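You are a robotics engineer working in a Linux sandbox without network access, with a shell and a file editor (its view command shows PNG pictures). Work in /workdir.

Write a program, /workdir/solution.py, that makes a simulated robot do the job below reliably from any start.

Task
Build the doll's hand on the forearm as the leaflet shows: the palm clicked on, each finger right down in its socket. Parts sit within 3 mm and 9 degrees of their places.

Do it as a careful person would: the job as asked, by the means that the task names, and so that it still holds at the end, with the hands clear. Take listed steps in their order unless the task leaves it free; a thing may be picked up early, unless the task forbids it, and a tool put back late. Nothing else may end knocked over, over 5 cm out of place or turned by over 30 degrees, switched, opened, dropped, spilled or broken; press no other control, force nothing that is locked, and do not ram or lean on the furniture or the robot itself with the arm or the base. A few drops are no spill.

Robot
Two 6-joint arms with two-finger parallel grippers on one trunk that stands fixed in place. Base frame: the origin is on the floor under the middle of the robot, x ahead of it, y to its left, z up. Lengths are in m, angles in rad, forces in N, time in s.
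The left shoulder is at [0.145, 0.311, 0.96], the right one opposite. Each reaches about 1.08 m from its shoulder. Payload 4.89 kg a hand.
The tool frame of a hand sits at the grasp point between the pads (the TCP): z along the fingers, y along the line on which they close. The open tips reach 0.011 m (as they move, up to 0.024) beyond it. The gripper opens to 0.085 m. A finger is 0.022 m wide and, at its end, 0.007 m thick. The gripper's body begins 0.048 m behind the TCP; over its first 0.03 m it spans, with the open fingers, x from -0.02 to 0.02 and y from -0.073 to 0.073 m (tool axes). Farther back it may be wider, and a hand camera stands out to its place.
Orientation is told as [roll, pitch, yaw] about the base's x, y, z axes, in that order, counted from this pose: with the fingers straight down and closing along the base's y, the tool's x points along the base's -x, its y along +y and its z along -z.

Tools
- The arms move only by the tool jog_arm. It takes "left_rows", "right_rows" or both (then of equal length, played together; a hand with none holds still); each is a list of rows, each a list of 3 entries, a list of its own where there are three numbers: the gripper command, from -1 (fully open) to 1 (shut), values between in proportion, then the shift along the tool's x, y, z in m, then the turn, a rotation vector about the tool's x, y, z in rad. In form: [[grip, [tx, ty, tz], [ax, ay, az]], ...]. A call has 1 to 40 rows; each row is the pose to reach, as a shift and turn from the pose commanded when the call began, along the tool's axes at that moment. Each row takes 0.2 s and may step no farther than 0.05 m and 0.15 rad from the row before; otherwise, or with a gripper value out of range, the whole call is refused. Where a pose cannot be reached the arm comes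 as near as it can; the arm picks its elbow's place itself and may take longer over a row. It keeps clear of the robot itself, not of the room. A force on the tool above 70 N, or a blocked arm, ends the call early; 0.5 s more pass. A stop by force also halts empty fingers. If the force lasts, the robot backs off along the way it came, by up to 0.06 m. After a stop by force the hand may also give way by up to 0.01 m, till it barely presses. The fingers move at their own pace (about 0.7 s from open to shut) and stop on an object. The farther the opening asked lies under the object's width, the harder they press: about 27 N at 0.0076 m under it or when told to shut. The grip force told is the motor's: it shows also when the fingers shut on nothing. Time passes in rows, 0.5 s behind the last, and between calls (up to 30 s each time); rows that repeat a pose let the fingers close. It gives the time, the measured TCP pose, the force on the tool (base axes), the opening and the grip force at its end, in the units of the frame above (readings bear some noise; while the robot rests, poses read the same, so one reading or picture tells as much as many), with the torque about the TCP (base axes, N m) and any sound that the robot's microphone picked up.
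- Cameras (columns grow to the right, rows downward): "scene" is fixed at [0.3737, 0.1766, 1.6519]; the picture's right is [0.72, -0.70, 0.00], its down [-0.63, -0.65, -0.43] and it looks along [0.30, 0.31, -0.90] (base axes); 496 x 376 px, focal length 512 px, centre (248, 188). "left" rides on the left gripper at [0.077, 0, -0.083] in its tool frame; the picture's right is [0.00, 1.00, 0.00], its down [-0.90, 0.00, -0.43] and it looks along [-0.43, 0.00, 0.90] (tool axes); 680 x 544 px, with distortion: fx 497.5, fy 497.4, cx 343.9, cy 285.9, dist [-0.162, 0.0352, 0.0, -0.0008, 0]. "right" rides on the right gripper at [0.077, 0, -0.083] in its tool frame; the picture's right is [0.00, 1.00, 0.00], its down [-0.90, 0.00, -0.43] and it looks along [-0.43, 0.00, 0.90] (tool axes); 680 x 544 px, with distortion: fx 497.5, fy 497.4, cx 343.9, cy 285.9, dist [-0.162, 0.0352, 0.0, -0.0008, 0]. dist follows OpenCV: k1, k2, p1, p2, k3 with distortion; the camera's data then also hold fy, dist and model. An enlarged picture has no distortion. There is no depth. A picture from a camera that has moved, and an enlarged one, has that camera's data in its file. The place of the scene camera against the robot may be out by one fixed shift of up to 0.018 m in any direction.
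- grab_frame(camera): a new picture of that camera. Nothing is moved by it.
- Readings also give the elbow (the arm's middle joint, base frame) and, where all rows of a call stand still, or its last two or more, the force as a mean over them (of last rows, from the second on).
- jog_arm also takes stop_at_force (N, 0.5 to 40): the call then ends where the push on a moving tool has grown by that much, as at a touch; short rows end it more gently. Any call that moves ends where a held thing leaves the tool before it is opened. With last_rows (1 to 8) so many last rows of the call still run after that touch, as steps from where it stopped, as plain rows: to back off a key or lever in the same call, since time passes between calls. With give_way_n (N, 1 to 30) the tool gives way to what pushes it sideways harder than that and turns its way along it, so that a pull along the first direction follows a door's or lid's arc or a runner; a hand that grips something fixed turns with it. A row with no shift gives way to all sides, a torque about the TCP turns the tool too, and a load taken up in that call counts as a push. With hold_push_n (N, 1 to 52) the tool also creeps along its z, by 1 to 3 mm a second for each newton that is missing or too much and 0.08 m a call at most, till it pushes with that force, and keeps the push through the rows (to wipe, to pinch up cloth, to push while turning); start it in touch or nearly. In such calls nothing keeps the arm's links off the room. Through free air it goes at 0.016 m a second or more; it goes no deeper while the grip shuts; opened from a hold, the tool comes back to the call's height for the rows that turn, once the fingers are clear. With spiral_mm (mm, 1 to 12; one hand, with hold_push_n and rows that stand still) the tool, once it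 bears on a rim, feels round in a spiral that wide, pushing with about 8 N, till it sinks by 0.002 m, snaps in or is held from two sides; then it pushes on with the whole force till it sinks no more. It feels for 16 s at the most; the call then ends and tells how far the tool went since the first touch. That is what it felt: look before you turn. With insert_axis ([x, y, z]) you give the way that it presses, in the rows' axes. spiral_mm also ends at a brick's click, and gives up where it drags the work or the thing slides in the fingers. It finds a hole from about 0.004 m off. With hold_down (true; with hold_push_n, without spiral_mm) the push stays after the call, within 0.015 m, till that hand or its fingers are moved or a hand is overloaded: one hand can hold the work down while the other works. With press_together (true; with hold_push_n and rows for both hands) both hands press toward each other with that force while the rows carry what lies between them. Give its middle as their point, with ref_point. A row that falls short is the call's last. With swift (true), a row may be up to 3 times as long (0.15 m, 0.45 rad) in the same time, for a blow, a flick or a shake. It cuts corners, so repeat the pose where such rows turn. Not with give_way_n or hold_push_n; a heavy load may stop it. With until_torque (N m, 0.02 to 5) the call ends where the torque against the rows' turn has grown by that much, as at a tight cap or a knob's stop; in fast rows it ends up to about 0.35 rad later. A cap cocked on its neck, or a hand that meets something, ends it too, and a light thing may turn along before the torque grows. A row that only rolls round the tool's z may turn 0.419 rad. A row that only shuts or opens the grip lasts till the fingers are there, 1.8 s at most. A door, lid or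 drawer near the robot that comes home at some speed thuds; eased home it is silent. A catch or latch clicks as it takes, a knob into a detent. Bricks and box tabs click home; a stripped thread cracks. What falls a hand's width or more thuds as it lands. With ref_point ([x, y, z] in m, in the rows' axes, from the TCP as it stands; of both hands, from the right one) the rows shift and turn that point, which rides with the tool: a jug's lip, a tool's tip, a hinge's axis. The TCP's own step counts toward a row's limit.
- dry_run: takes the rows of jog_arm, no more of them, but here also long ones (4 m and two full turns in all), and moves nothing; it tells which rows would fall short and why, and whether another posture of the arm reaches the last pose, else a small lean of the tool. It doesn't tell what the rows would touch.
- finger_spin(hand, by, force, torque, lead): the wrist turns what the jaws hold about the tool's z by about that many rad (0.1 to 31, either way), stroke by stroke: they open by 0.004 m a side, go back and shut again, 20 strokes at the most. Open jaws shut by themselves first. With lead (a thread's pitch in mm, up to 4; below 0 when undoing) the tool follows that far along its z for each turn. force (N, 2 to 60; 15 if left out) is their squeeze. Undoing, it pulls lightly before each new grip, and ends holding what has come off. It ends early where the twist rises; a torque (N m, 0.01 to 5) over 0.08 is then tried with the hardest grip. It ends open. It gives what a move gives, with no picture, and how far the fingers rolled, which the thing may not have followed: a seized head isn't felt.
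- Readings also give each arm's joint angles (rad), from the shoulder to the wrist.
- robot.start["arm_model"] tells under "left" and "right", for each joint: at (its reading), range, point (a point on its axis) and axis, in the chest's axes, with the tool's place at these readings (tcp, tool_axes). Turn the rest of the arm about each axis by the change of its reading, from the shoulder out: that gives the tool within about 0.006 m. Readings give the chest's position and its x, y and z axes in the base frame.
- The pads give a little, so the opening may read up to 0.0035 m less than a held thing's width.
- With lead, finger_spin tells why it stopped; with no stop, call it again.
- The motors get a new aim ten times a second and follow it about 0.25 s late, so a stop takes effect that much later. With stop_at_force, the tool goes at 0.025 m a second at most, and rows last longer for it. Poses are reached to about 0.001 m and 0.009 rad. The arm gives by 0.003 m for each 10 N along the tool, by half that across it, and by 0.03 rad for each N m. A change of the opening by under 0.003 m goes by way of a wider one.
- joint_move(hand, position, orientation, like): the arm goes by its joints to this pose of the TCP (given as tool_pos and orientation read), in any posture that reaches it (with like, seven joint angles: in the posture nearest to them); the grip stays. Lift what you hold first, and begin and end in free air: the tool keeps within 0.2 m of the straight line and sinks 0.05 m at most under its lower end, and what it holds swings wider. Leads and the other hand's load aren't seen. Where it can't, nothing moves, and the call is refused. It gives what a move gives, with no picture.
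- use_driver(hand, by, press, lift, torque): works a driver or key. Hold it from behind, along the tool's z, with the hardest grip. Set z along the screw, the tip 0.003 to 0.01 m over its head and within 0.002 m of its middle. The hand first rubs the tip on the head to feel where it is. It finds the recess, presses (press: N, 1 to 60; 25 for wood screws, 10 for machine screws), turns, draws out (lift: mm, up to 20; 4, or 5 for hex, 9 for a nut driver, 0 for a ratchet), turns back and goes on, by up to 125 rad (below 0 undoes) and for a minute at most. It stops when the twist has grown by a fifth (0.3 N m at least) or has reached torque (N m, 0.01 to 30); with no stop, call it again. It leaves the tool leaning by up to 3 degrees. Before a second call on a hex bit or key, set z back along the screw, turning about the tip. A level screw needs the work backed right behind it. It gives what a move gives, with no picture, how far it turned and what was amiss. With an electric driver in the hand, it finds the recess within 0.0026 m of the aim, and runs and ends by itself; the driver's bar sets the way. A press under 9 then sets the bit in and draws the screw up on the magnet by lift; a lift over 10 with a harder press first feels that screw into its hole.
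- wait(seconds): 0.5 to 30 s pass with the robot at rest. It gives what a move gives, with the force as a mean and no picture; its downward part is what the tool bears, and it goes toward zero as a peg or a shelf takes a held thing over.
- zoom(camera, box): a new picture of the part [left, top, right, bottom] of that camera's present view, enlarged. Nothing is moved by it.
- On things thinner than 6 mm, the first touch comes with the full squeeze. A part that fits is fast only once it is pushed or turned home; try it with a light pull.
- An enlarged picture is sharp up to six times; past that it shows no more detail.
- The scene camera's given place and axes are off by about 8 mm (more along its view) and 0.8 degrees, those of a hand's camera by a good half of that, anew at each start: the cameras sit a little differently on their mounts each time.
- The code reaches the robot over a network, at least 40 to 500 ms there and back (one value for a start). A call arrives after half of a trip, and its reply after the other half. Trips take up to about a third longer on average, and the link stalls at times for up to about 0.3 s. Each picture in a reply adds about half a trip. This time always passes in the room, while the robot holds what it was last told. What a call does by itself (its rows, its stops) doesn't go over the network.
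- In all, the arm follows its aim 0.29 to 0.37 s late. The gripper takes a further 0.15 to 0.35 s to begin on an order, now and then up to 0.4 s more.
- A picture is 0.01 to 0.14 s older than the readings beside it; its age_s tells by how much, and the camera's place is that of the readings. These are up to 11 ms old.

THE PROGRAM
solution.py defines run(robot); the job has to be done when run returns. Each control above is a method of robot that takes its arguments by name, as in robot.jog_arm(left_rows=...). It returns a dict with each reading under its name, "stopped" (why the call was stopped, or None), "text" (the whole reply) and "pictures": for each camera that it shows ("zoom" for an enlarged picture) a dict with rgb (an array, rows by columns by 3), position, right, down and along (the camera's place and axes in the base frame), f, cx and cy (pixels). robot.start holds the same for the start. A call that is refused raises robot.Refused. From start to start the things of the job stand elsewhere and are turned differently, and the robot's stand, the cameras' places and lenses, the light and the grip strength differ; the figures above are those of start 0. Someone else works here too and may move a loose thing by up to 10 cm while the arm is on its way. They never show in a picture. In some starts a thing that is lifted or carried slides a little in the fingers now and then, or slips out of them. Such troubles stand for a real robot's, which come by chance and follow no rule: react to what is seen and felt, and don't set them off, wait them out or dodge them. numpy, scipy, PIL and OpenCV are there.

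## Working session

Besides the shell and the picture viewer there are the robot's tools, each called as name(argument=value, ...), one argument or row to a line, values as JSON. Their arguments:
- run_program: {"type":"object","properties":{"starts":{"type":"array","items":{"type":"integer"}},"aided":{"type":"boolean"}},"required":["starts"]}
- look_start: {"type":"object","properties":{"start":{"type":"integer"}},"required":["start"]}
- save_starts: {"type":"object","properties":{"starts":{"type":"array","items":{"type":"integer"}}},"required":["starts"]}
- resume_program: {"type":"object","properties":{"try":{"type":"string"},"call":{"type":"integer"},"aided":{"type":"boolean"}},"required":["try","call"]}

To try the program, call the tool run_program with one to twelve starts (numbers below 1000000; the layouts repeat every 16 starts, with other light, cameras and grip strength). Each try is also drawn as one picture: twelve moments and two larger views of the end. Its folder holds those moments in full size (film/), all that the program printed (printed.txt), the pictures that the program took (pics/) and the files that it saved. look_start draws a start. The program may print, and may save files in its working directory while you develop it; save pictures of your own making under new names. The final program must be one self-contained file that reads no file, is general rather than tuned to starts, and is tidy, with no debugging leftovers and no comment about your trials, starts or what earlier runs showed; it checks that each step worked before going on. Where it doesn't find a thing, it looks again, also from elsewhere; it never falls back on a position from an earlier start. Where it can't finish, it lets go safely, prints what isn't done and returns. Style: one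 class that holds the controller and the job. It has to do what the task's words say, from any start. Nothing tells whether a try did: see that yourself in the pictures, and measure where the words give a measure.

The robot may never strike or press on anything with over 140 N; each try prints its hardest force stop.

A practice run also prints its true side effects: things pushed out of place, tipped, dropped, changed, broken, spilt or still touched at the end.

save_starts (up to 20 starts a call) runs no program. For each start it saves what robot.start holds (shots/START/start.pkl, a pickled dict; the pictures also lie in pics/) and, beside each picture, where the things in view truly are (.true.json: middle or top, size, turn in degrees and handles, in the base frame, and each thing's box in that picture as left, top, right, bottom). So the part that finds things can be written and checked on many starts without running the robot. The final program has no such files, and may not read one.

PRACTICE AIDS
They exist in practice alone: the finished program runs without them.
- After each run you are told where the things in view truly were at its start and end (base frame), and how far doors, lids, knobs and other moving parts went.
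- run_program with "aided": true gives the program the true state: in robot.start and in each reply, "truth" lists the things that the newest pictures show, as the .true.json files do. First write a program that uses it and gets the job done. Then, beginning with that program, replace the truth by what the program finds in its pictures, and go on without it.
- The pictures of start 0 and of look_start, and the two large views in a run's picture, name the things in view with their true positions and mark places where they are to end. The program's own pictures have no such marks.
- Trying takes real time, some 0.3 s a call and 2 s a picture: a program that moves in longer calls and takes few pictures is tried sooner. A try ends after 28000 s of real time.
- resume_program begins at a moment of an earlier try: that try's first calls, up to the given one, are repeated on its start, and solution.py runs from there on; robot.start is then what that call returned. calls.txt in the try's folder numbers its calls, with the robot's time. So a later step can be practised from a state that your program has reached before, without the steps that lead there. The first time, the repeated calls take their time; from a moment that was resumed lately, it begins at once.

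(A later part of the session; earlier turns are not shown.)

```bash
cd /workdir/dev; sed -n 760,1100p core.py
```

```text
    def track_stand(self, pictures, slack=4, guesses=()):
        """Refits the stand with the palm on it, if that is built. Tells whether it is about where it was."""
        shape = self.stand.shape
        if self.palm.done:
            shape = shape[:2] + palm_shape(self.palm.seat)
        views = [(guess, self.behind_parts(pictures, self.palm, stand=guess)) for guess in (self.stand.pose, *guesses)]
        quality, pose = max((self.fit(view, shape, guess, on_level(slack), guess, np.geomspace(reach, 0.7, 7))
                             for guess, view in views for reach in (2.5, 2 * slack)), key=first)
        if quality > GOOD_FIT:
            self.stand.pose = pose
        return quality > GOOD_FIT

    def look_twice(self, point, distance, zoom, part=None):
        """Two pictures of a point, a little apart, from where the least is in the way.

        They are taken across a finger that lies, and from low down if it stands on its coloured tip.
        """
        heading, pairs = self.posture(shift(*point) @ DOWN)[0][0], []
        rise = part.pose[2, 2] if part in self.fingers else 1
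        for lean, yaw in product((0.35, 0.05, -0.2) if rise > -0.85 else (0.8,), (0, -1.3, 1.3)):
            along = bearing(part.pose[:3, 2]) if abs(rise) < 0.7 else heading + yaw
            side = apply(turn(0, 0, along), [0, 0.2 * distance, 0])
            pairs.append([self.view(point + offset, distance, lean, yaw) for offset in (side, -side)])
        pair = max(pairs, key=lambda pair: round(5 * min(self.clear_sight(tool, point, part) for tool in pair)))
        pictures = []
        for tool in sorted(pair, key=lambda tool: norm((tool - self.tool)[:3, 3])):
            self.fly(tool)
            pictures.append(self.snap(point, zoom))
        return pictures

    def places(self, likely, spacing, radius):
        """Places on the bench to look at, the nearest to the likely place first."""
        centre = self.stand.pose if self.stand.pose is not None else shift(*likely)
        steps = spacing * np.arange(-2, 3)
        grid = [apply(centre, [x, y, 0]) for x, y in product(steps, steps[1:-1]) if np.hypot(x, y) < radius]
        grid.sort(key=lambda place: norm((place - likely)[:2]))
        grid = [np.r_[place[:2], self.bench] for place in [likely] + grid]
        return [place for place in grid if 0.3 < norm((place - self.shoulder)[:2]) < 1.05]

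    def find_stand(self):
        """Finds the stand by its teal sleeve: first where the scene camera shows that colour, then all around."""
        self.mount, self.stand.pose = np.eye(4), None
        scene = self.develop(self.robot.grab_frame(camera='scene')['pictures']['scene'])
        self.balance(scene)
        hints = self.spots(scene, self.stand, self.bench + self.stand.middle[2], 3)
        hints = [hint for hint in hints if 0.35 < norm((hint - self.shoulder)[:2]) < 0.95]
        for place in hints + self.places(self.shoulder + [0.6, -0.1, 0], 0.25, 0.4):
            pictures = self.look_twice(place, 0.42, 1.2)
            self.balance(pictures[0])
            self.stand.pose = self.detect(self.stand, pictures)
            if self.stand.pose is not None:
                self.bench = self.stand.pose[2, 3]
                return
        raise Setback('the stand is nowhere to be seen')

    def calibrate(self):
        """Looks at the stand from several sides and solves for its pose and the seat of the camera on the hand."""
        pictures, rows = [], []
        top = apply(self.stand.pose, [0, 0, 0.085])
        sides = (0.24, 0.1, 0), (0.2, 0.1, -1.2), (0.22, 0.75, -1.2), (0.2, 0.75, 1.2), (0.22, 0.1, 1.2)
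        for distance, lean, yaw in sides:
            self.fly(self.view(top, distance, lean, yaw))
            pictures.append(self.snap(top - [0, 0, 0.02], 2.4))
            for miss in [(0, 0, 0), (0.015, 0, 0), (-0.015, 0, 0), (0, 0.015, 0), (0, -0.015, 0)]:
                quality, pose = self.fit(pictures[-1:], self.stand.shape, shift(*miss) @ self.stand.pose,
                                         (15, 15, 15, 1, 1, 3), shift(*top), (16, 10, 7, 4, 2.5, 1.5, 0.8, 0.8))
                if quality > GOOD_FIT:
                    break
            else:
                raise Setback('the stand has moved')
            rows.append(self.edges(pictures[-1], self.stand.shape, pose, 0.8 * MM))

        def poses(x):
            return self.mount @ shift(*x[:3]) @ turn(*x[3:6]), shift(*x[6:9]) @ upright @ turn(0, 0, x[9])

        def misses(x):
            mount, stand = poses(x)
            return np.concatenate([np.sqrt(r[:, 6]) * (r[:, 3:6] * apply(inv(p.frame @ mount) @ stand, r[:, :3])).sum(1)
                                   for p, r in zip(pictures, rows)]) / MM

        for _ in range(2):
            upright = shift(*self.stand.pose[:3, 3]) @ turn(0, 0, bearing(self.stand.pose[:3, 0]))
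            solution = least_squares(misses, np.zeros(10), loss='soft_l1', f_scale=0.15, x_scale=MM)
            self.mount, self.stand.pose = poses(solution.x)
            rows = [self.edges(picture, self.stand.shape, self.stand.pose, 0.8 * MM) for picture in pictures]
        if any(self.fit([picture], self.stand.shape, self.stand.pose, [0.01] * 6, shift(*top), [0.8])[0] < 0.35
               for picture in pictures):
            raise Setback('the views of the stand do not agree')
        self.bench = self.stand.pose[2, 3]

    def front_yaw(self):
        """The turn from the arm's heading at which the camera faces the stand's front."""
        return wrap(bearing(self.stand.pose[:3, 1]) - self.posture(self.stand.pose @ DOWN)[0][0])

    def find_front(self):
        """Turns the stand's frame so that the side with the brass plate is its -y."""
        if abs(self.front_yaw()) > np.pi / 2:
            self.stand.pose = self.stand.pose @ turn(0, 0, np.pi)
        for _ in range(2):
            self.fly(self.view(apply(self.stand.pose, [0, 0, 0.06]), 0.28, 0.85, np.clip(self.front_yaw(), -2.4, 2.4)))
            picture = self.snap(apply(self.stand.pose, [0, 0, 0.045]), 2.5)
            if not self.track_stand([picture]):
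                raise Setback('the stand has moved')
            face = MM * np.array([[(x, -35, z) for x in range(-40, 41)] for z in range(7, 17)])
            pixels = self.pixels(picture, apply(self.stand.pose, face)).astype(np.float32)
            light = cv2.remap(picture.light, pixels, None, cv2.INTER_LINEAR)
            if light[:, 23:58].std() > 0.05 + 2 * min(light[:, :15].std(), light[:, -15:].std()):
                return
            self.stand.pose = self.stand.pose @ turn(0, 0, np.pi)
        raise Setback('the FRONT plate is not to be seen')

    def follow_stand(self):
        """Finds the stand, which may have been moved, by the outline of its base or of the base's top face."""
        before = self.stand.pose
        for place in self.places(before[:3, 3], 0.12, 0.13):
            self.fly(self.view(place + [0.04, 0, 0.05], 0.36))
            picture = self.snap(place + [0, 0, 0.05], 1.4)
            patch = SimpleNamespace(colour='plain', radii=(0, 52, 60))
            spots = [spot for height in (0.02, 0.05) for spot in self.spots(picture, patch, self.bench + height)]
            ways = [way for way in np.subtract([before[:3, 3], *spots], before[:3, 3]) * [1, 1, 0] if norm(way) < 0.16]
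            guesses = [shift(*way) @ before @ turn(0, 0, angle * DEG) for way in ways for angle in range(-60, 61, 15)]
            poses = []
            for base in (piece('plain', block(*BASE, bottom, 25)) for bottom in (0, 24)):
                fits = [self.fit([picture], [base], guess, on_level(15), guess, np.geomspace(25, 1, 8))
                        for guess in guesses]
                poses += [pose for _, pose in sorted(fits, key=first)
                          if self.shows(picture, apply(pose, base.points)).mean() > 0.7][-3:]
            if self.track_stand([picture], 4, poses):
                return
        raise Setback('the stand is nowhere to be seen')

    def take_stock(self, pictures, without=None):
        """Brings the places of the loose things up to date, the plainest first so that none is taken for another."""
        known = [without] if without and without.pose is not None else []
        pictures = [self.on_bench(picture) for picture in self.behind_parts(pictures)]
        for item in (*self.fingers, self.board, self.rack, self.cuff, self.palm, self.tang, self.ring):
            slab = item.colour == 'board'
            if slab and item.pose is not None and not self.worth_a_look(item, item.pose[:3, 3]):
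                item.pose = None
            if not item.done and item is not without:
                bodies = [apply(other.pose, p.points) for other in known + slab * [self.stand] for p in other.shape
                          if slab or p.colour != 'board']
                views = [self.hide(picture, bodies) for picture in pictures]
                if item.pose is not None and np.mean([self.shows(p, apply(item.pose, item.skin)) for p in views]) > 0.6:
                    slack = (5, 5, 0.1, 0.1, 0.1, 3) if slab else (5, 5, len(views) ** 2, 2, 2, 5)
                    quality, pose = self.refit(item, views, slack)
                    there = quality > 0.8 * GOOD_FIT and self.worth_a_look(item, apply(pose, item.middle))
                    item.pose = pose if there else None
                if item.pose is None:
                    item.pose = self.detect(item, views)
                if item.pose is not None:
                    known.append(item)
            upright = item in self.fingers and item.pose is not None and item.pose[2, 2] > 0.99
            if upright and item.pose[2, 3] < self.bench + 0.02:
                self.rack.last_seen = item.pose[:3, 3]

    def inspect(self, part, pose):
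        """Takes a close look, from two sides, at where a part may be. Tells whether it is there."""
        part.pose, point = pose, apply(pose, part.middle)
        pictures = self.look_twice(point, 0.28, 2.5, part)
        on_hand = self.on_hand(part)
        part.pose = self.detect(part, pictures if on_hand else [self.on_bench(p) for p in pictures], near=point)
        self.take_stock(pictures, without=part)
        if part.pose is None:
            if not on_hand:
                part.false_leads.append(point)
            return False
        if part is not self.palm:
            part.pose = self.settled(part, part.pose)
        part.last_seen = apply(part.pose, part.middle)
        return True

    def locate(self, part):
        """Finds a part: where it was last seen, else on sweeps of the bench or caught near its seat."""
        if part.pose is not None and self.inspect(part, part.pose):
            return
        likely = part.last_seen
        if likely is None:
            likely = apply(self.stand.pose, [-0.12 if part.kind == 'finger' else 0.14, 0.04, 0])
        may_catch, by_the_hand = part in (self.cuff, *self.fingers), norm((likely - self.stand.pose[:3, 3])[:2]) < 0.1
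        for lean, yaw, least in ((0.35, 0, 0.4), (0, 0, 0.3), (0.35, -1.3, 0.2), (0.35, 1.3, 0.2)):
            if may_catch and (by_the_hand or least < 0.4) and self.inspect(part, self.seat(part)):
                return
            for place in self.places(likely, 0.17, 0.4):
                self.fly(self.view(place, 0.38, lean, yaw))
                self.overview = picture = self.snap(place, 1.4)
                self.take_stock([picture])
                for _ in range(4):
                    if part.pose is None:
                        part.pose = self.detect(part, self.behind_parts([self.on_bench(picture)]), least=least)
                    if part.pose is None:
                        break
                    if self.inspect(part, part.pose):
                        return
            part.false_leads = []
        raise GiveUp(f'the {part.name} is nowhere to be seen')

    # Planning

    def crowding(self, tool, grip, obstacles, way):
        """The cost of little room around the gripper, on its way to a tool pose and when it leaves along a way."""
        room = grip.leeway + 4 * (apply(tool, grip.corners)[:, 2].min() - self.bench)
        back, out = tool @ shift(0, 0, -grip.run_in), shift(*way / 2) @ tool
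        rising = (shift(0, 0, up) @ low for up in (0, 0.035, 0.07, 0.1, 0.13) for low in (out, back))
        for pose in (tool, (tool + back) / 2, shift(*way) @ tool, *rising):
            if room < MM:
                return np.inf
            x, y, z = pose[:3, :3].T @ obstacles.T - (pose[:3, 3] @ pose[:3, :3])[:, None]
            near = (z < 0.03) & (np.abs(y) < 0.085) & (np.abs(x) < np.where(z > -0.07, 0.03, 0.115))
            points = np.array([x[near], np.abs(y[near]), z[near]])
            low, high = grip.boxes[:, 0, :, None] - points, points - grip.boxes[:, 1, :, None]
            high[:, 2] = 4 * high[:, 2] + grip.leeway
            room = np.maximum(low, high).max(1).min(initial=room)
        return 8 * ramp(room, 6 * MM, 0) ** 2 if room >= MM else np.inf

    def cheapest(self, poses, extra, grip, obstacles, limit):
        """Of several poses of a part, the one that is easiest to reach with a grip: (cost, pose), or (limit, None)."""
        tools = [pose @ grip.pose for pose in poses]
        costs = [self.effort(tool) for tool in tools]
        best = limit, None
        for i in np.argsort(costs):
            if costs[i] < best[0]:
                back = tools[i] @ shift(0, 0, -grip.run_in)
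                approach = self.effort(back) + self.effort(self.overhead(back, self.bench + 0.26))
                cost = costs[i] + extra(tools[i]) + 0.1 * approach
                if cost < best[0]:
                    cost += self.crowding(tools[i], grip, obstacles, self.way_out(poses[i], grip))
                    best = min(best, (cost, poses[i]), key=first)
        return best

    def way_out(self, pose, grip):
        """Twice the shift that frees a held part: along its axis, straight up, or back along a long run-in."""
        if grip.run_in > 0.05 and pose[2, 3] < self.bench + 0.06:
            return -2 * grip.run_in * (pose @ grip.pose)[:3, 2]
        return 0.04 * (pose[:3, 2] if pose[2, 2] > 0.3 else np.array([0, 0, 1]))

    def plan(self, part):
        """The cheapest grasp that takes a part and seats it, or else lays it down in a way that was not yet tried."""
        obstacles = np.vstack(self.clouds(part))
        starts = [part.pose @ spin for spin in part.turns]
        if part.kind == 'hoop' and part.pose[2, 2] < 0.5:
            starts += [start @ shift(*2 * part.middle) @ DOWN for start in starts]
        seats = [self.seat(part) @ spin for spin in part.turns]

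        def tried(tool):
            return sum(6 * ramp(norm(tool - failed), 0.8, 0) for failed in self.failed_grasps)

        def askew(tool):
            return 0 if part is self.cuff else 1.5 * (1 - tool[:2, 0] @ self.stand.pose[:2, 0])

        berths = self.berths(part, obstacles)
        options = [(None, seats)] + [(lie, self.resting_places(part, part.lies[lie], berths))
                                     for lie in range(len(part.lies)) if lie not in part.lain]
        for manner in MANNERS:
            usable = [SimpleNamespace(**vars(grip) | manner) for grip in sorted(part.grips, key=lambda grip: grip.cost)]
            for lie, goals in options:
                least, best, tested, usable = np.inf, None, usable, []
                for grip in takewhile(lambda grip: grip.cost < least, tested):
                    take, start = self.cheapest(starts, tried, grip, obstacles, least - grip.cost)
                    if start is not None:
                        usable.append(grip)
                        put, goal = self.cheapest(goals, askew, grip, obstacles, least - grip.cost - take)
                        if goal is not None:
                            least = grip.cost + take + put
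                            best = SimpleNamespace(grip=grip, start=start, goal=goal, lie=lie,
                                                   awkward=take > 2.5 or manner is not MANNERS[0])
                if best:
                    return best
        part.lain = []
        return None

    def is_bare(self, place):
        """Whether the latest overview shows nothing but bright, wooden bench around a place."""
        picture, disc = self.overview, place + lathe((40, 0), (27, 0), (14, 0))
        if not self.shows(picture, disc).all():
            return False
        wood = self.colour_map(picture, 'plain') < 0.6
        bright = picture.light > np.percentile(picture.light[::8, ::8][wood[::8, ::8]], 80) - 0.5
        return (wood & bright)[tuple(self.pixels(picture, disc).astype(int).T[::-1])].all()

    def berths(self, part, obstacles):
        """Frames on free spots of the bench, board and rack, with x toward where the gripper can lean in from."""
        spots = [apply(self.stand.pose @ spin, [radius, 0, 0]) for spin in spins(24) for radius in (0.1, 0.13, 0.16)]
        spots = [spot for spot in spots if self.is_bare(spot)] + [np.r_[apply(part.pose, part.middle)[:2], self.bench]]
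        for slab, places in ((self.board, (-45, -15, 15, 45)), (self.rack, (-30, 0, 30))):
            if slab.pose is not None:
                spots += [apply(slab.pose, slab.middle + [0, y * MM, 0]) for y in places]
        leaning = grips(15, 40, (1,), leans=[45], off_centre=False)[0]
        ranked = [self.cheapest([shift(*spot) @ spin for spin in spins(24)], lambda tool: 0, leaning, obstacles, np.inf)
                  for spot in spots
                  if norm((obstacles[obstacles[:, 2] > spot[2] + 3 * MM] - spot)[:, :2], axis=1).min() > 0.035]
        return [frame for _, frame in sorted(ranked, key=first)[:8] if frame is not None]

    @staticmethod
    def resting_places(part, lies, berths):
        """Poses on the berths for a part that must be set down and taken anew, its top toward their open side."""
        places = []
        for rest in (spin @ lie for lie in lies for spin in spins(12)):
            if rest[0, 2] >= 0.99 * norm(rest[:2, 2]):
                body = apply(rest, part.skin)
                places += [berth @ shift(*-body[:, :2].mean(0), -body[:, 2].min()) @ rest for berth in berths]
        return places

    # Handling a part

    def offset(self, part, pose):
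        """Height over its seat, distance from the seat's axis and angle of a part at a pose."""
        error = inv(self.seat(part)) @ pose
        slant = norm(rotvec(error)) if part is self.palm else np.arccos(min(abs(error[2, 2]), 1))
        point = part.middle if part.kind == 'hoop' else np.array([0, 0, PEG * MM / 2])
        miss = apply(error, point) - point
        return miss[2], norm(miss[:2]), slant

    def sits(self, part):
        height, aside, slant = self.offset(part, part.pose)
        return (part.pressed or part.kind == 'hoop') and height < 2.8 * MM and aside < 2.5 * MM and slant < 11 * DEG

    def started(self, part):
        """Whether a part is so far in or on its seat that a push will bring it home."""
        if part.pose is None:
            return False
        height, aside, slant = self.offset(part, part.pose)
        return -4 * MM < height < part.entry - 2 * MM and aside < 3 * MM and slant < 11 * DEG

    def grasp(self, part, grip, start):
        """Checks the part's place from close by, goes down on it gently and shuts the gripper."""
        self.failed_grasps.append(start @ grip.pose)
        self.set_opening(grip.opening, 1)
        self.fly(start @ grip.pose @ shift(0, 0, -grip.run_in))
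        middle = apply(part.pose, part.middle)
        picture = self.snap(middle, 3)
        picture = picture if self.on_hand(part) else self.on_bench(picture)
        quality, pose = self.refit(part, [picture], (1.5, 1.5, 0.2, 0.2, 0.2, 2))
        if quality > 0.3 and norm(apply(pose, part.middle) - middle) < 4 * MM:
            start, part.pose = pose @ inv(part.pose) @ start, pose
        elif self.clear_sight(self.tool, middle, part) > 0.5:
            raise Setback(f'the {part.name} is not where it was')
        tool = start @ grip.pose
        self.creep(tool @ shift(0, 0, -0.03))
        self.creep(tool)
```

```bash
cd /workdir/dev; sed -n 1100,1421p core.py
```

```text
        self.creep(tool)
        self.set_opening(0, 4)
        if not -4 < self.opening - grip.width < max(2.5, 0.07 * grip.width):
            self.let_go(grip)
            raise Setback(f'the gripper missed the {part.name}')
        miss = (inv(self.tool) @ tool)[:3, 3] * [1, 0, 1]
        part.pressed = False
        self.held = SimpleNamespace(part=part, grip=grip, pose=shift(*miss) @ inv(grip.pose), taken=start)

    def let_go(self, grip):
        if self.held:
            self.held.part.pose, self.held.part.last_seen = self.tool @ self.held.pose, self.tool[:3, 3]
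            self.held = None
        self.set_opening(grip.opening)
        path = [self.aim @ shift(0, 0, -share * grip.run_in) for share in (0.3, 0.6, 0.9, 1.15, 1.3)]
        self.jog(path + path[-1:])
        self.grip = -1.0

    def lift(self):
        """Draws the held part clear of what it rests on; farther if that is the half-built hand."""
        share = 1.1 if self.held.taken[2, 3] > self.bench + 0.06 else 0.5
        self.move(shift(*share * self.way_out(self.held.taken, self.held.grip)) @ self.aim, 0.004)

    def track_held(self, picture):
        """Refits the held part, which may have slid between the pads."""
        part, pose = self.held.part, self.tool @ self.held.pose
        axes = self.tool @ shift(0, 0, 0.017)
        slack = (0.05, 0.3, 4, 0.5, 2, 0.5) if part is self.palm else (0.05, 0.3, 4, 0.2, 0.2, 0.2)
        starts = [axes @ shift(0, 0, slid * MM) @ inv(axes) @ pose for slid in (0, 4, 8)]
        quality, pose = max((self.fit([picture], part.shape, pose, slack, axes, (3, 2, 1.2, 0.8, 0.8), start)
                             for start in starts), key=first)
        if quality > 0.3:
            self.held.pose = inv(self.tool) @ pose

    def holding_at(self, goal, height):
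        """The tool pose that has the held part at a height over a goal."""
        return goal @ shift(0, 0, height) @ inv(self.held.pose)

    def look_over_stand(self, goal):
        """From above, checks where the stand is and how the part lies in the hand."""
        for _ in range(3):
            (heading, _, _, roll), _ = self.posture(self.stand.pose @ self.holding_at(goal, 0))
            top = apply(self.stand.pose, [0, 0, 0.1])
            self.fly(self.view(top + apply(turn(0, 0, heading + roll), [0.05, 0, 0]), 0.2, 0.42, roll))
            picture = self.snap((top + apply(self.tool @ self.held.pose, self.held.part.middle)) / 2, 1.7)
            self.track_held(picture)
            if self.track_stand([picture]):
                return
            self.follow_stand()
        raise Setback('the stand is not to be seen past the held part')

    def push_home(self, goal):
        """Presses the held part toward its seat, feeling for the way in at a rim. Tells whether it went in."""
        part, feel, self.sounds = self.held.part, {'give_way_n': 1}, ''
        for _ in range(2):
            self.jog([self.aim] * (40 if part.kind == 'hoop' else 28), hold_push_n=part.push,
                     insert_axis=(-self.held.pose[:3, 2]).tolist(), **feel)
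            height = (inv(self.stand.pose @ goal) @ self.tool @ self.held.pose)[2, 3]
            if height < -6 * MM:
                return False
            inside = height < part.entry - 4 * MM
            part.pressed = height < (8 if part.kind == 'hoop' else 2) * MM
            if 'snap' in self.sounds if part is self.palm else part.pressed:
                part.pressed = True
                return True
            feel = {} if inside and part.kind != 'hoop' else {'spiral_mm': 2.5}
        return inside

    def insert(self, goal):
        """Brings the held part over its seat, looks at both once more and puts it in."""
        part = self.held.part
        self.look_over_stand(goal)
        self.fly(self.holding_at(self.stand.pose @ goal, part.entry + 0.045))
        for attempt in range(3):
            self.creep(self.holding_at(self.stand.pose @ goal, part.entry + 7 * MM))
            picture = self.snap(apply(self.tool @ self.held.pose, part.middle / 2), 2.2)
            self.track_held(picture)
            in_view = self.shows(picture, apply(self.stand.pose @ goal, [(0, y, 0) for y in (-0.012, 0.012)])).any()
            if not self.track_stand([picture], 2) and (in_view or attempt):
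                self.look_over_stand(goal)
                self.fly(self.holding_at(self.stand.pose @ goal, part.entry + 0.045))
            self.creep(self.holding_at(self.stand.pose @ goal, part.entry + 3 * MM))
            if self.push_home(goal):
                return
        self.move(self.holding_at(self.stand.pose @ goal, part.entry + 0.03), 0.015)
        raise Setback(f'the {part.name} does not go in')

    def set_down(self, goal):
        """Lowers the held part onto a resting place and lets go."""
        def over(share):
            return shift(*share * self.way_out(goal, self.held.grip)) @ goal @ inv(self.held.pose)

        self.fly(over(0.75))
        self.track_held(self.snap(apply(self.tool @ self.held.pose, self.held.part.middle), 2.2))
        self.lower(over(-0.05))
        self.let_go(self.held.grip)

    def lower(self, target):
        self.move(target, 0.003, stop_at_force=4)

    def put_back(self):
        """Sets the held part down where it was taken, or else on whatever is below the hand."""
        grip = self.held.grip
        if not self.attempt(self.set_down, self.held.taken) and self.held:
            self.attempt(self.lower, shift(0, 0, self.bench - self.aim[2, 3]) @ self.aim)
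            self.let_go(grip)

    @staticmethod
    def gap(item, points):
        """How far the nearest of some points is from the footprint of the stand or the rack."""
        outside = np.abs(apply(inv(item.pose), points)[:, :2]) - item.skin.max(0)[:2]
        return norm(np.maximum(outside, 0), axis=1).min()

    def slide(self, item, part):
        """Slides the stand or the rack away from a part, not far from its own place. Tells whether it could."""
        known = [self.stand, *self.loose()]
        riders = [other for other in known if self.gap(item, [apply(other.pose, other.middle)]) == 0]
        fixed = np.vstack([apply(other.pose, other.skin) for other in known if other not in riders])
        body = apply(part.pose, part.skin)

        def room(way):
            return 2 * self.gap(item, body - way) + self.gap(item, [body.mean(0) - way])

        ways = [0.037 * spin[:3, 0] - item.slid for spin in spins(24)]
        ways = [way for way in ways
                if self.gap(item, fixed - way) > min(MM, self.gap(item, fixed)) and room(way) > room(0) + 0.025]
        if not ways or part in riders:
            return False
        way = max(ways, key=room)
        core = apply(item.pose, item.skin * [0.87, 0.87, 1])
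        obstacles = np.vstack([core, *self.clouds(item), fixed - way / 2, fixed - way])
        tools = [(item.pose @ grip.pose, grip) for grip in item.grips]
        cost, tool, grip = min(((grip.cost + self.effort(tool) + self.effort(shift(*way) @ tool)
                                 + self.crowding(tool, grip, obstacles, -0.08 * tool[:3, 2]), tool, grip)
                                for tool, grip in tools), key=first)
        if cost == np.inf:
            return False
        self.set_opening(grip.opening, 1)
        self.fly(tool @ shift(0, 0, -grip.run_in))
        self.creep(tool @ shift(0, 0, -0.015))
        self.creep(tool)
        self.set_opening(0, 4)
        if abs(self.opening - grip.width) < 4:
            self.move(shift(*way + [0, 0, MM]) @ tool, 0.004, rest=2, stop_at_force=25)
            way = (self.tool - tool)[:3, 3] * [1, 1, 0]
            item.slid = item.slid + way
            for rider in riders:
                rider.pose = shift(*way) @ rider.pose
        self.let_go(grip)
        self.follow_stand()
        return True

    def make_room(self, part):
        """Moves what is closest to a part that is hard to take where it lies. Tells whether anything was moved."""
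        body = apply(part.pose, part.skin)
        near = [(self.gap(item, body) / wanted, item) for item, wanted in ((self.stand, 0.05), (self.rack, 0.025))
                if item.pose is not None]
        return any(self.slide(item, part) for share, item in sorted(near, key=first) if share < 1)

    def flat_side(self):
        """The turn from the arm's heading at which the camera faces the nearer flat side of the hand."""
        yaw = self.front_yaw()
        return yaw if abs(yaw) < 1.8 else wrap(yaw + np.pi)

    def check(self, latest):
        """Looks at the hand from its flat side and marks which parts sit where they belong."""
        for _ in range(3):
            centre = apply(self.stand.pose, [0.008, 0, 0.125 if self.palm.done else 0.09])
            self.fly(self.view(centre, 0.26, 0.85, self.flat_side()))
            picture = self.snap(centre, 2.2)
            if self.track_stand([self.hide(picture, [apply(self.seat(latest), latest.skin)])]):
                break
            self.follow_stand()
        else:
            raise Setback('the stand is hard to make out')
        for part in self.parts:
            if part is latest or part.done and part not in (self.cuff, self.palm):
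                seat = self.seat(part)
                pictures = self.behind_parts([picture], part, self.palm, self.cuff)
                shape = [p for p in part.shape if p.kind != 'hole']
                problem = pictures, shape, seat, (0.7, 0.7, 5, 4, 4, 2), seat @ shift(0, 0, 6 * MM)
                reaches = np.geomspace(4, part.coarseness, 5)
                quality, pose = max((self.fit(*problem, reaches, seat @ shift(0, 0, height * MM))
                                     for height in (0, 6, 12)), key=first)
                part.pose = pose if quality > (0.15 if part is self.ring else 0.4) else None
                part.done = part.pose is not None and self.sits(part)

    def place(self, part):
        """Takes a part that was found and seats it, or else makes it easier to take."""
        plan = self.plan(part)
        if (plan is None or plan.awkward) and self.make_room(part):
            return
        if plan is None:
            for item in self.loose():
                item.pose = None
            raise Setback(f'there is no room to take the {part.name}')
        self.grasp(part, plan.grip, plan.start)
        if plan.lie is not None:
            self.lift()
            self.set_down(plan.goal)
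            part.lain.append(plan.lie)
            return
        if self.started(part):
            self.push_home(inv(self.stand.pose) @ shift(*(self.seat(part) - plan.start)[:3, 3]) @ plan.start)
        else:
            self.lift()
            self.insert(inv(self.stand.pose) @ plan.goal)
        self.let_go(plan.grip)
        self.check(part)

    def ring_lean(self):
        """How the ring is tipped on its seat, as a rotation vector, from its sideways lean in two close pictures."""
        seat, planes = self.seat(self.ring), []
        middle = seat @ shift(*self.ring.middle)
        band = [piece('gold', lathe((6.65, 0.5), (6.65, 7.5))), piece('gold', lathe((5.3, 7.7)), kind='hole')]
        for yaw in (-0.6, 0.6):
            self.fly(self.view(middle[:3, 3], 0.2, 1, self.flat_side() + yaw))
            picture = self.snap(middle[:3, 3], 5)
            quality, pose = self.fit([picture], band, seat, (3, 3, 3, 20, 20, 0.1), middle, (3, 2, 1.2, 0.8, 0.8))
            if quality < 0.2:
                raise Setback('the ring is hard to make out')
            planes.append(np.cross((self.camera(picture) - pose)[:3, 3], pose[:3, 2]))
        axis = np.cross(*planes)
        return np.cross(seat[:3, 2], axis / (axis @ seat[:3, 2]))

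    def right_ring(self, lean):
        """Takes the ring, which has slid the way it leans and stays tipped about the closing line, and sets it anew."""
        ring = self.ring
        aside = shift(*np.cross(lean, [0, 0, 5.5 * MM]))
        ring.pose, self.failed_grasps = aside @ self.seat(ring), []
        plan = self.plan(ring)
        if plan is None:
            raise Setback('there is no room to right the ring')
        self.grasp(ring, plan.grip, plan.start)
        middle = shift(*apply(self.held.pose, ring.middle))
        self.held.pose = middle @ turn(0, lean @ self.tool[:3, 1], 0) @ inv(middle) @ self.held.pose
        goal = inv(aside) @ self.held.taken
        self.move(self.holding_at(goal, 4 * MM), 0.002, rest=2)
        self.push_home(inv(self.stand.pose) @ goal)
        self.let_go(plan.grip)

    def level_ring(self):
        """The ring rests on a narrow rim and may tip as it is let go: rights it till it lies level."""
        for limit in np.linspace(6, 8, 10):
            self.ring.done = False
            lean = self.ring_lean()
            if norm(lean) < limit * DEG:
                self.ring.done = True
                return
            self.right_ring(lean)
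            self.check(self.ring)
            if not all(part.done for part in self.parts):
                break
        self.ring.done = False

    def build(self, part):
        """One try at a part, from wherever it is."""
        if part.pressed or self.started(part) or part.pose is None and part.last_seen is not None:
            self.check(part)
        if not (part.done or self.started(part)):
            self.locate(part)
            part.done = self.sits(part)
        if not part.done:
            self.place(part)
        if part is self.ring and part.done:
            self.level_ring()

    def recover(self):
        """After a setback: puts back what is held and makes sure of the stand, with or without the palm on it."""
        if self.held:
            self.put_back()
        if not self.attempt(self.follow_stand):
            for part in self.parts[1:]:
                part.done = False
            self.follow_stand()

    def get_bearings(self):
        self.find_stand()
        self.calibrate()
        self.find_front()

    def attempt(self, step, *arguments):
        try:
            step(*arguments)
            return True
        except (Setback, self.robot.Refused, ValueError, cv2.error) as trouble:
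            print(f'Setback: {trouble}')
            return False

    def build_hand(self):
        self.park_right_arm()
        if not any(self.attempt(self.get_bearings) for _ in range(4)):
            raise GiveUp('the stand could not be made out')
        tries = {part.name: 0 for part in self.parts}
        while part := next((part for part in self.parts if not part.done), None):
            tries[part.name] += 1
            if self.knocks > 1:
                raise GiveUp('the arm keeps running into something')
            if tries[part.name] > 11:
                raise GiveUp(f'the {part.name} could not be put in place')
            if tries[part.name] % 4 == 0 and part.pose is not None:
                part.false_leads, part.pose = [apply(part.pose, part.middle)], None
            if not self.attempt(self.build, part):
                self.attempt(self.recover)
            elif part.done:
                self.failed_grasps = []

    def run(self):
        home = self.tool
        try:
            self.build_hand()
            print('The hand is built.')
        except GiveUp as trouble:
            print(f'Stopped: {trouble}. Not done:', ', '.join(part.name for part in self.parts if not part.done))
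        if self.held:
            self.attempt(self.put_back)
        self.attempt(self.move, shift(0, 0, 0.03) @ self.aloft(self.aim))
        self.attempt(self.fly, self.aloft(home))


def run(robot):
    HandBuilder(robot).run()
```

```bash
cd /workdir/dev; cat show.sh; ls ../runs | tail -30; ls ../runs/041_start90; wc -l ../runs/041_start90/dbg.txt; W=220 ./show.sh 041_start90 1 70
```

```text
#!/bin/bash
# show.sh run [from] [to]: condensed log
f=$(ls -d /workdir/runs/$1*/dbg.txt | head -1)
awk -v a=${2:-0} -v b=${3:-99999} '{ if (match($0,/^    #[0-9]+/)) n=substr($0,6,RLENGTH-5)+0; if (n>=a && n<=b) print }' $f | grep -vE '^    #.*(fly/move|settle|set_opening x1 )' | grep -E -v "${X:-^XXX}" | cut -c1-${W:-215} | sed 's/build\/build\///; s/build\///'
038_start76
038_start80
039_start128
039_start129
039_start130
039_start131
039_start132
039_start133
039_start134
039_start135
039_start136
039_start137
039_start138
039_start139
040_start115
040_start118
040_start81
040_start84
040_start87
040_start91
040_start93
040_start94
041_start83
041_start85
041_start86
041_start88
041_start89
041_start90
041_start92
041_start95
calls.txt
dbg.txt
film
film.png
log.pkl
pics
printed.txt
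solution.py
states.pkl
2583 ../runs/041_start90/dbg.txt
    #1 t=4 jog_arm 
    #2 t=4 PIC[0] get_bearings/find_stand
    #4 t=7 PIC[1] get_bearings/find_stand/look_twice
    #6 t=10 PIC[2] get_bearings/find_stand/look_twice
  find_stand [0.4s] ('[-3.6 -2.3  4. ] tilt 0 yaw 111 (true 0 -68 age 0)', (np.float64(0.09499999999999997), np.float64(0.024999999999999994)))
    #8 t=12 PIC[3] get_bearings/calibrate
    #10 t=17 PIC[4] get_bearings/calibrate
    #12 t=21 PIC[5] get_bearings/calibrate
    #14 t=30 PIC[6] get_bearings/calibrate
    #16 t=34 PIC[7] get_bearings/calibrate
  calibrate [0.5s] [-0.2 -0.4  1.4] tilt 0 yaw 112 (true 0 -68 age 0) mount [-0.   0.3  2.6] [-5.   4.1 -4.3] q [0.82, 0.85, 0.75, 0.78, 0.81]
    #18 t=39 PIC[8] get_bearings/find_front
  track_stand [0.1s] True q 0.73 [-0.7 -0.5  1.4] tilt 0 yaw -68 (true 0 -68 age 0)
  find_front [0.1s] [-0.7 -0.5  1.4] tilt 0 yaw -68 (true 0 -68 age 0)
===== cuff
    #20 t=42 PIC[9] locate
  take_stock [8.5s] 
        board: [-0.2  0.3  0.9] tilt 0 yaw 81 (true 0 -99 age 0)
        tang: [699.4 243.6 735.6] tilt 0 yaw 84
        cuff: [243.4 -16.3  12.2] tilt 90 yaw 163 (true 0 -4 age 0)
        palm: [-2.7  2.4  7.6] tilt 1 yaw -139 (true 0 -139 age 0)
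    #22 t=53 PIC[10] locate/inspect/look_twice
    #24 t=55 PIC[11] locate/inspect/look_twice
  take_stock [2.4s] 
        board: [-0.2  0.3  0.9] tilt 0 yaw 81 (true 0 -99 age 0)
        tang: [699.4 243.6 735.6] tilt 0 yaw 84
        palm: [-2.7  2.4  7.6] tilt 1 yaw -139 (true 0 -139 age 0)
  inspect [2.8s] cuff None
    #26 t=60 PIC[12] locate
  take_stock [1.2s] 
        board: [-0.3 -0.3  0.9] tilt 0 yaw 81 (true 0 -99 age 0)
        tang: [699.5 243.5 735.6] tilt 1 yaw 82
        cuff: [ 0.8 -0.1 -1.3] tilt 0 yaw -6 (true 0 -4 age 0)
        palm: [-3.4  1.5  7.7] tilt 0 yaw -139 (true 0 -139 age 0)
    #28 t=64 PIC[13] locate/inspect/look_twice
    #30 t=66 PIC[14] locate/inspect/look_twice
  take_stock [2.2s] 
        board: [0.9 0.6 0.9] tilt 0 yaw 81 (true 0 -99 age 0)
        tang: [699.5 243.5 735.6] tilt 1 yaw 82
        cuff: [ 0.7  0.2 -0.6] tilt 0 yaw 1 (true 0 -4 age 0)
        palm: [-3.4  1.5  7.7] tilt 0 yaw -139 (true 0 -139 age 0)
        ring: [ 0.1 -0.5 -1.2] tilt 3 yaw 36 (true 0 -3 age 0)
  inspect [2.7s] cuff [0.7 0.2 0.9] tilt 0 yaw 170 (true 0 -4 age 0)
  plan [0.1s] lie None awk False leeway 0.002 run 0.04 cost 3.0 opening 48 in part [ 0.  0. 24.] z [0.0, 0.0, -1.0] take [-7.   0.  -0.  -3.5] put [ 8.5 -0.   0.  -1.7]
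    #33 t=76 place/grasp/fly/creep/move x14 at [606.  219.6 804. ] rpy [  0.   0. -10.] err [-0.2  0.5 -1.1] [-2.  0. -2.] F [1.1, 0.5, 0.2] op 0.0485 {'stop_at_force': 6}  
    #34 t=76 PIC[15] place/grasp
    #35 t=78 place/grasp/creep/move x4 at [606.4 219.5 793.7] rpy [  0.   0. -10.] err [-1.3  0.8 -0.8] [-2.  0.  1.] F [0.3, 1.0, -0.2] op 0.0485 {'stop_at_force': 6}  
    #36 t=80 place/grasp/creep/move x7 at [604.5 218.8 762.8] rpy [  0.   0. -10.] err [ 0.4 -0.3  0.1] [-2.  0.  1.] F [0.5, 0.4, -0.2] op 0.0485 {'stop_at_force': 6}  
    #37 t=82 place/grasp/set_opening x4 at [604.5 218.9 762.9] rpy [  0.   0. -10.] err [ 0.4 -0.1 -0. ] [-4.  0.  1.] F [0.5, 0.8, 0.3] op 0.0382   
  grasp [0.1s] op 38.2 [-0.  -0.1 -0.1] tilt 0 yaw -10 (true 1 -3 age 0)
    #38 t=84 place/lift/move x7 at [603.6 219.  782.2] rpy [  0.   0. -10.] err [ 1.2 -0.1  0.7] [-3.  0.  1.] F [-0.1, 0.2, -0.1] op 0.0382   
    #41 t=88 PIC[16] place/look_over_stand
  track_held [0.0s] q [0.59, 0.58, 0.25] in hand [-0.5 -0.3 23.4] moved [-0.4 -0.3 -0.6] [ 0.  -0.2 -0. ] vs truth [-0.6 -0.2  0.6] tilt 2 yaw 6 (true 2 14 age 0)
  track_stand [0.1s] True q 0.84 [ 0.2 -0.4  1.4] tilt 0 yaw -68 (true 0 -68 age 0)
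    #43 t=92 place/creep/move x6 at [667.5 373.1 882.1] rpy [ 0. -0.  7.] err [ 1.  -0.7  0.1] [ 0. -5.  1.] F [0.0, 0.0, -0.2] op 0.0382 {'stop_at_force': 6}  
    #44 t=94 place x4 at [667.4 373.1 882.1] rpy [ 0. -0.  7.] err [ 0.9 -0.5  0. ] [ 0. -3.  1.] F [-0.1, -0.6, 0.5] op 0.0483   
  SETBACK DROP the cuff
    #47 t=98 PIC[17] recover/follow_stand
  track_stand [0.2s] True q 0.48 [-0.5 -0.4  1.4] tilt 0 yaw -68 (true 0 -68 age 0)
  follow_stand [0.7s] [-0.5 -0.4  1.4] tilt 0 yaw -68 (true 0 -68 age 0)
===== cuff
    #49 t=101 PIC[18] check
  track_stand [0.1s] True q 0.87 [-0.5 -0.3  1.4] tilt 0 yaw -68 (true 0 -68 age 0)
  check [0.1s] 
 q [0.49, 0.49, 0.49, 0.48, 0.87, 0.87, 0.22, 0.33, 0.27]
    #51 t=106 PIC[19] locate/inspect/look_twice
    #53 t=108 PIC[20] locate/inspect/look_twice
  take_stock [0.8s] 
        board: [0.9 0.6 0.9] tilt 0 yaw 81 (true 0 -99 age 0)
        tang: [699.5 243.5 735.6] tilt 1 yaw 82
        cuff: [-0.2  0.6 -0. ] tilt 34 yaw -18 (true 32 27 age 0)
        palm: [-3.4  1.5  7.7] tilt 0 yaw -139 (true 0 -139 age 0)
        pink finger: [-0.1  0.8 -0.5] tilt 0 yaw 1 (true 0 -92 age 0)
        ring: [ 0.1 -0.5 -1.2] tilt 3 yaw 36 (true 0 -3 age 0)
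  inspect [2.2s] cuff [-0.2  0.6 -0. ] tilt 34 yaw -28 (true 32 27 age 0)
  plan [0.1s] lie None awk False leeway 0.002 run 0.04 cost 3.0 opening 48 in part [ 0.  0. 24.] z [0.0, 0.0, -1.0] take [ 1.6 30.1 15.7  5. ] put [ 8.5 -0.   0.  -1.6]
    #56 t=119 place/grasp/fly/creep/move x7 at [695.1 359.9 870.1] rpy [18. 29.  7.] err [ 0.6  1.1 -1.7] [-0. -0.  5.] F [0.1, 0.0, 0.4] op 0.0483 {'stop_at_force': 6}  
    #57 t=119 PIC[21] place/grasp
    #58 t=121 place/grasp/creep/move x4 at [690.7 361.6 860. ] rpy [18. 29.  7.] err [-0.7  0.4 -0.6] [2. 1. 1.] F [-0.1, -0.6, -1.3] op 0.0483 {'stop_at_force': 6}  
    #59 t=123 place/grasp/creep/move x6 at [675.6 368.4 836.5] rpy [18. 29.  7.] err [ 0.4 -0.2 -1.8] [4. 2. 1.] F [-1.0, -1.1, -0.3] op 0.0483 {'stop_at_force': 6}  
    #60 t=125 place/grasp/set_opening x4 at [675.9 368.9 836.9] rpy [19. 29.  7.] err [-0.1  0.6 -0.4] [-7. -1. -2.] F [0.6, 2.8, 2.9] op 0.0388   
  grasp [0.1s] op 38.8 [-0.2  0.5  0.1] tilt 34 yaw 7 (true 32 26 age 0)
    #61 t=128 place/lift/move x15 at [691.4 359.7 864.4] rpy [18. 29.  7.] err [ 0.5 -0.1 10.9] [-1. -1. -2.] F [0.9, 0.2, -0.1] op 0.0002  stopped in row 13 (left hand): the held thing left the tool; the commanded
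       TEXT t: 128.1 |  [-0.016, 0.777, 0.0, 1.178, 1.428, 1.841, 0.094]
  SETBACK the cuff slipped out
    #64 t=132 PIC[22] recover/follow_stand
  track_stand [0.2s] True q 0.45 [ 0.1 -0.2  1.4] tilt 0 yaw -68 (true 0 -69 age 0)
  follow_stand [0.7s] [ 0.1 -0.2  1.4] tilt 0 yaw -68 (true 0 -69 age 0)
===== cuff
    #66 t=136 PIC[23] check
  track_stand [0.1s] True q 0.84 [-0.4 -0.4  1.4] tilt 0 yaw -68 (true 0 -69 age 0)
  check [0.1s] 
        cuff: done False offset [12.2  0.4  1.7] [3.  1.5 2.7] tilt 2 yaw -68 (true 36 -62 age 0) q [0.45, 0.45, 0.45, 0.45, 0.85, 0.84, 0.39, 0.39, 0.41]
  plan [0.1s] lie None awk False leeway 0.002 run 0.04 cost 3.0 opening 48 in part [ 0.  0. 24.] z [0.0, 0.0, -1.0] take [ 9.2  0.4 -1.7 12.4] put [ 8.5 -0.   0.  -1.8]
    #69 t=142 place/grasp/fly/creep/move x4 at [664.5 376.  881.4] rpy [-2.  1. 22.] err [ 0.1 -1.3 -0.6] [ 3. -4. -1.] F [0.2, 0.5, 0.0] op 0.0487 {'stop_at_force': 6}  
    #70 t=142 PIC[24] place/grasp
```

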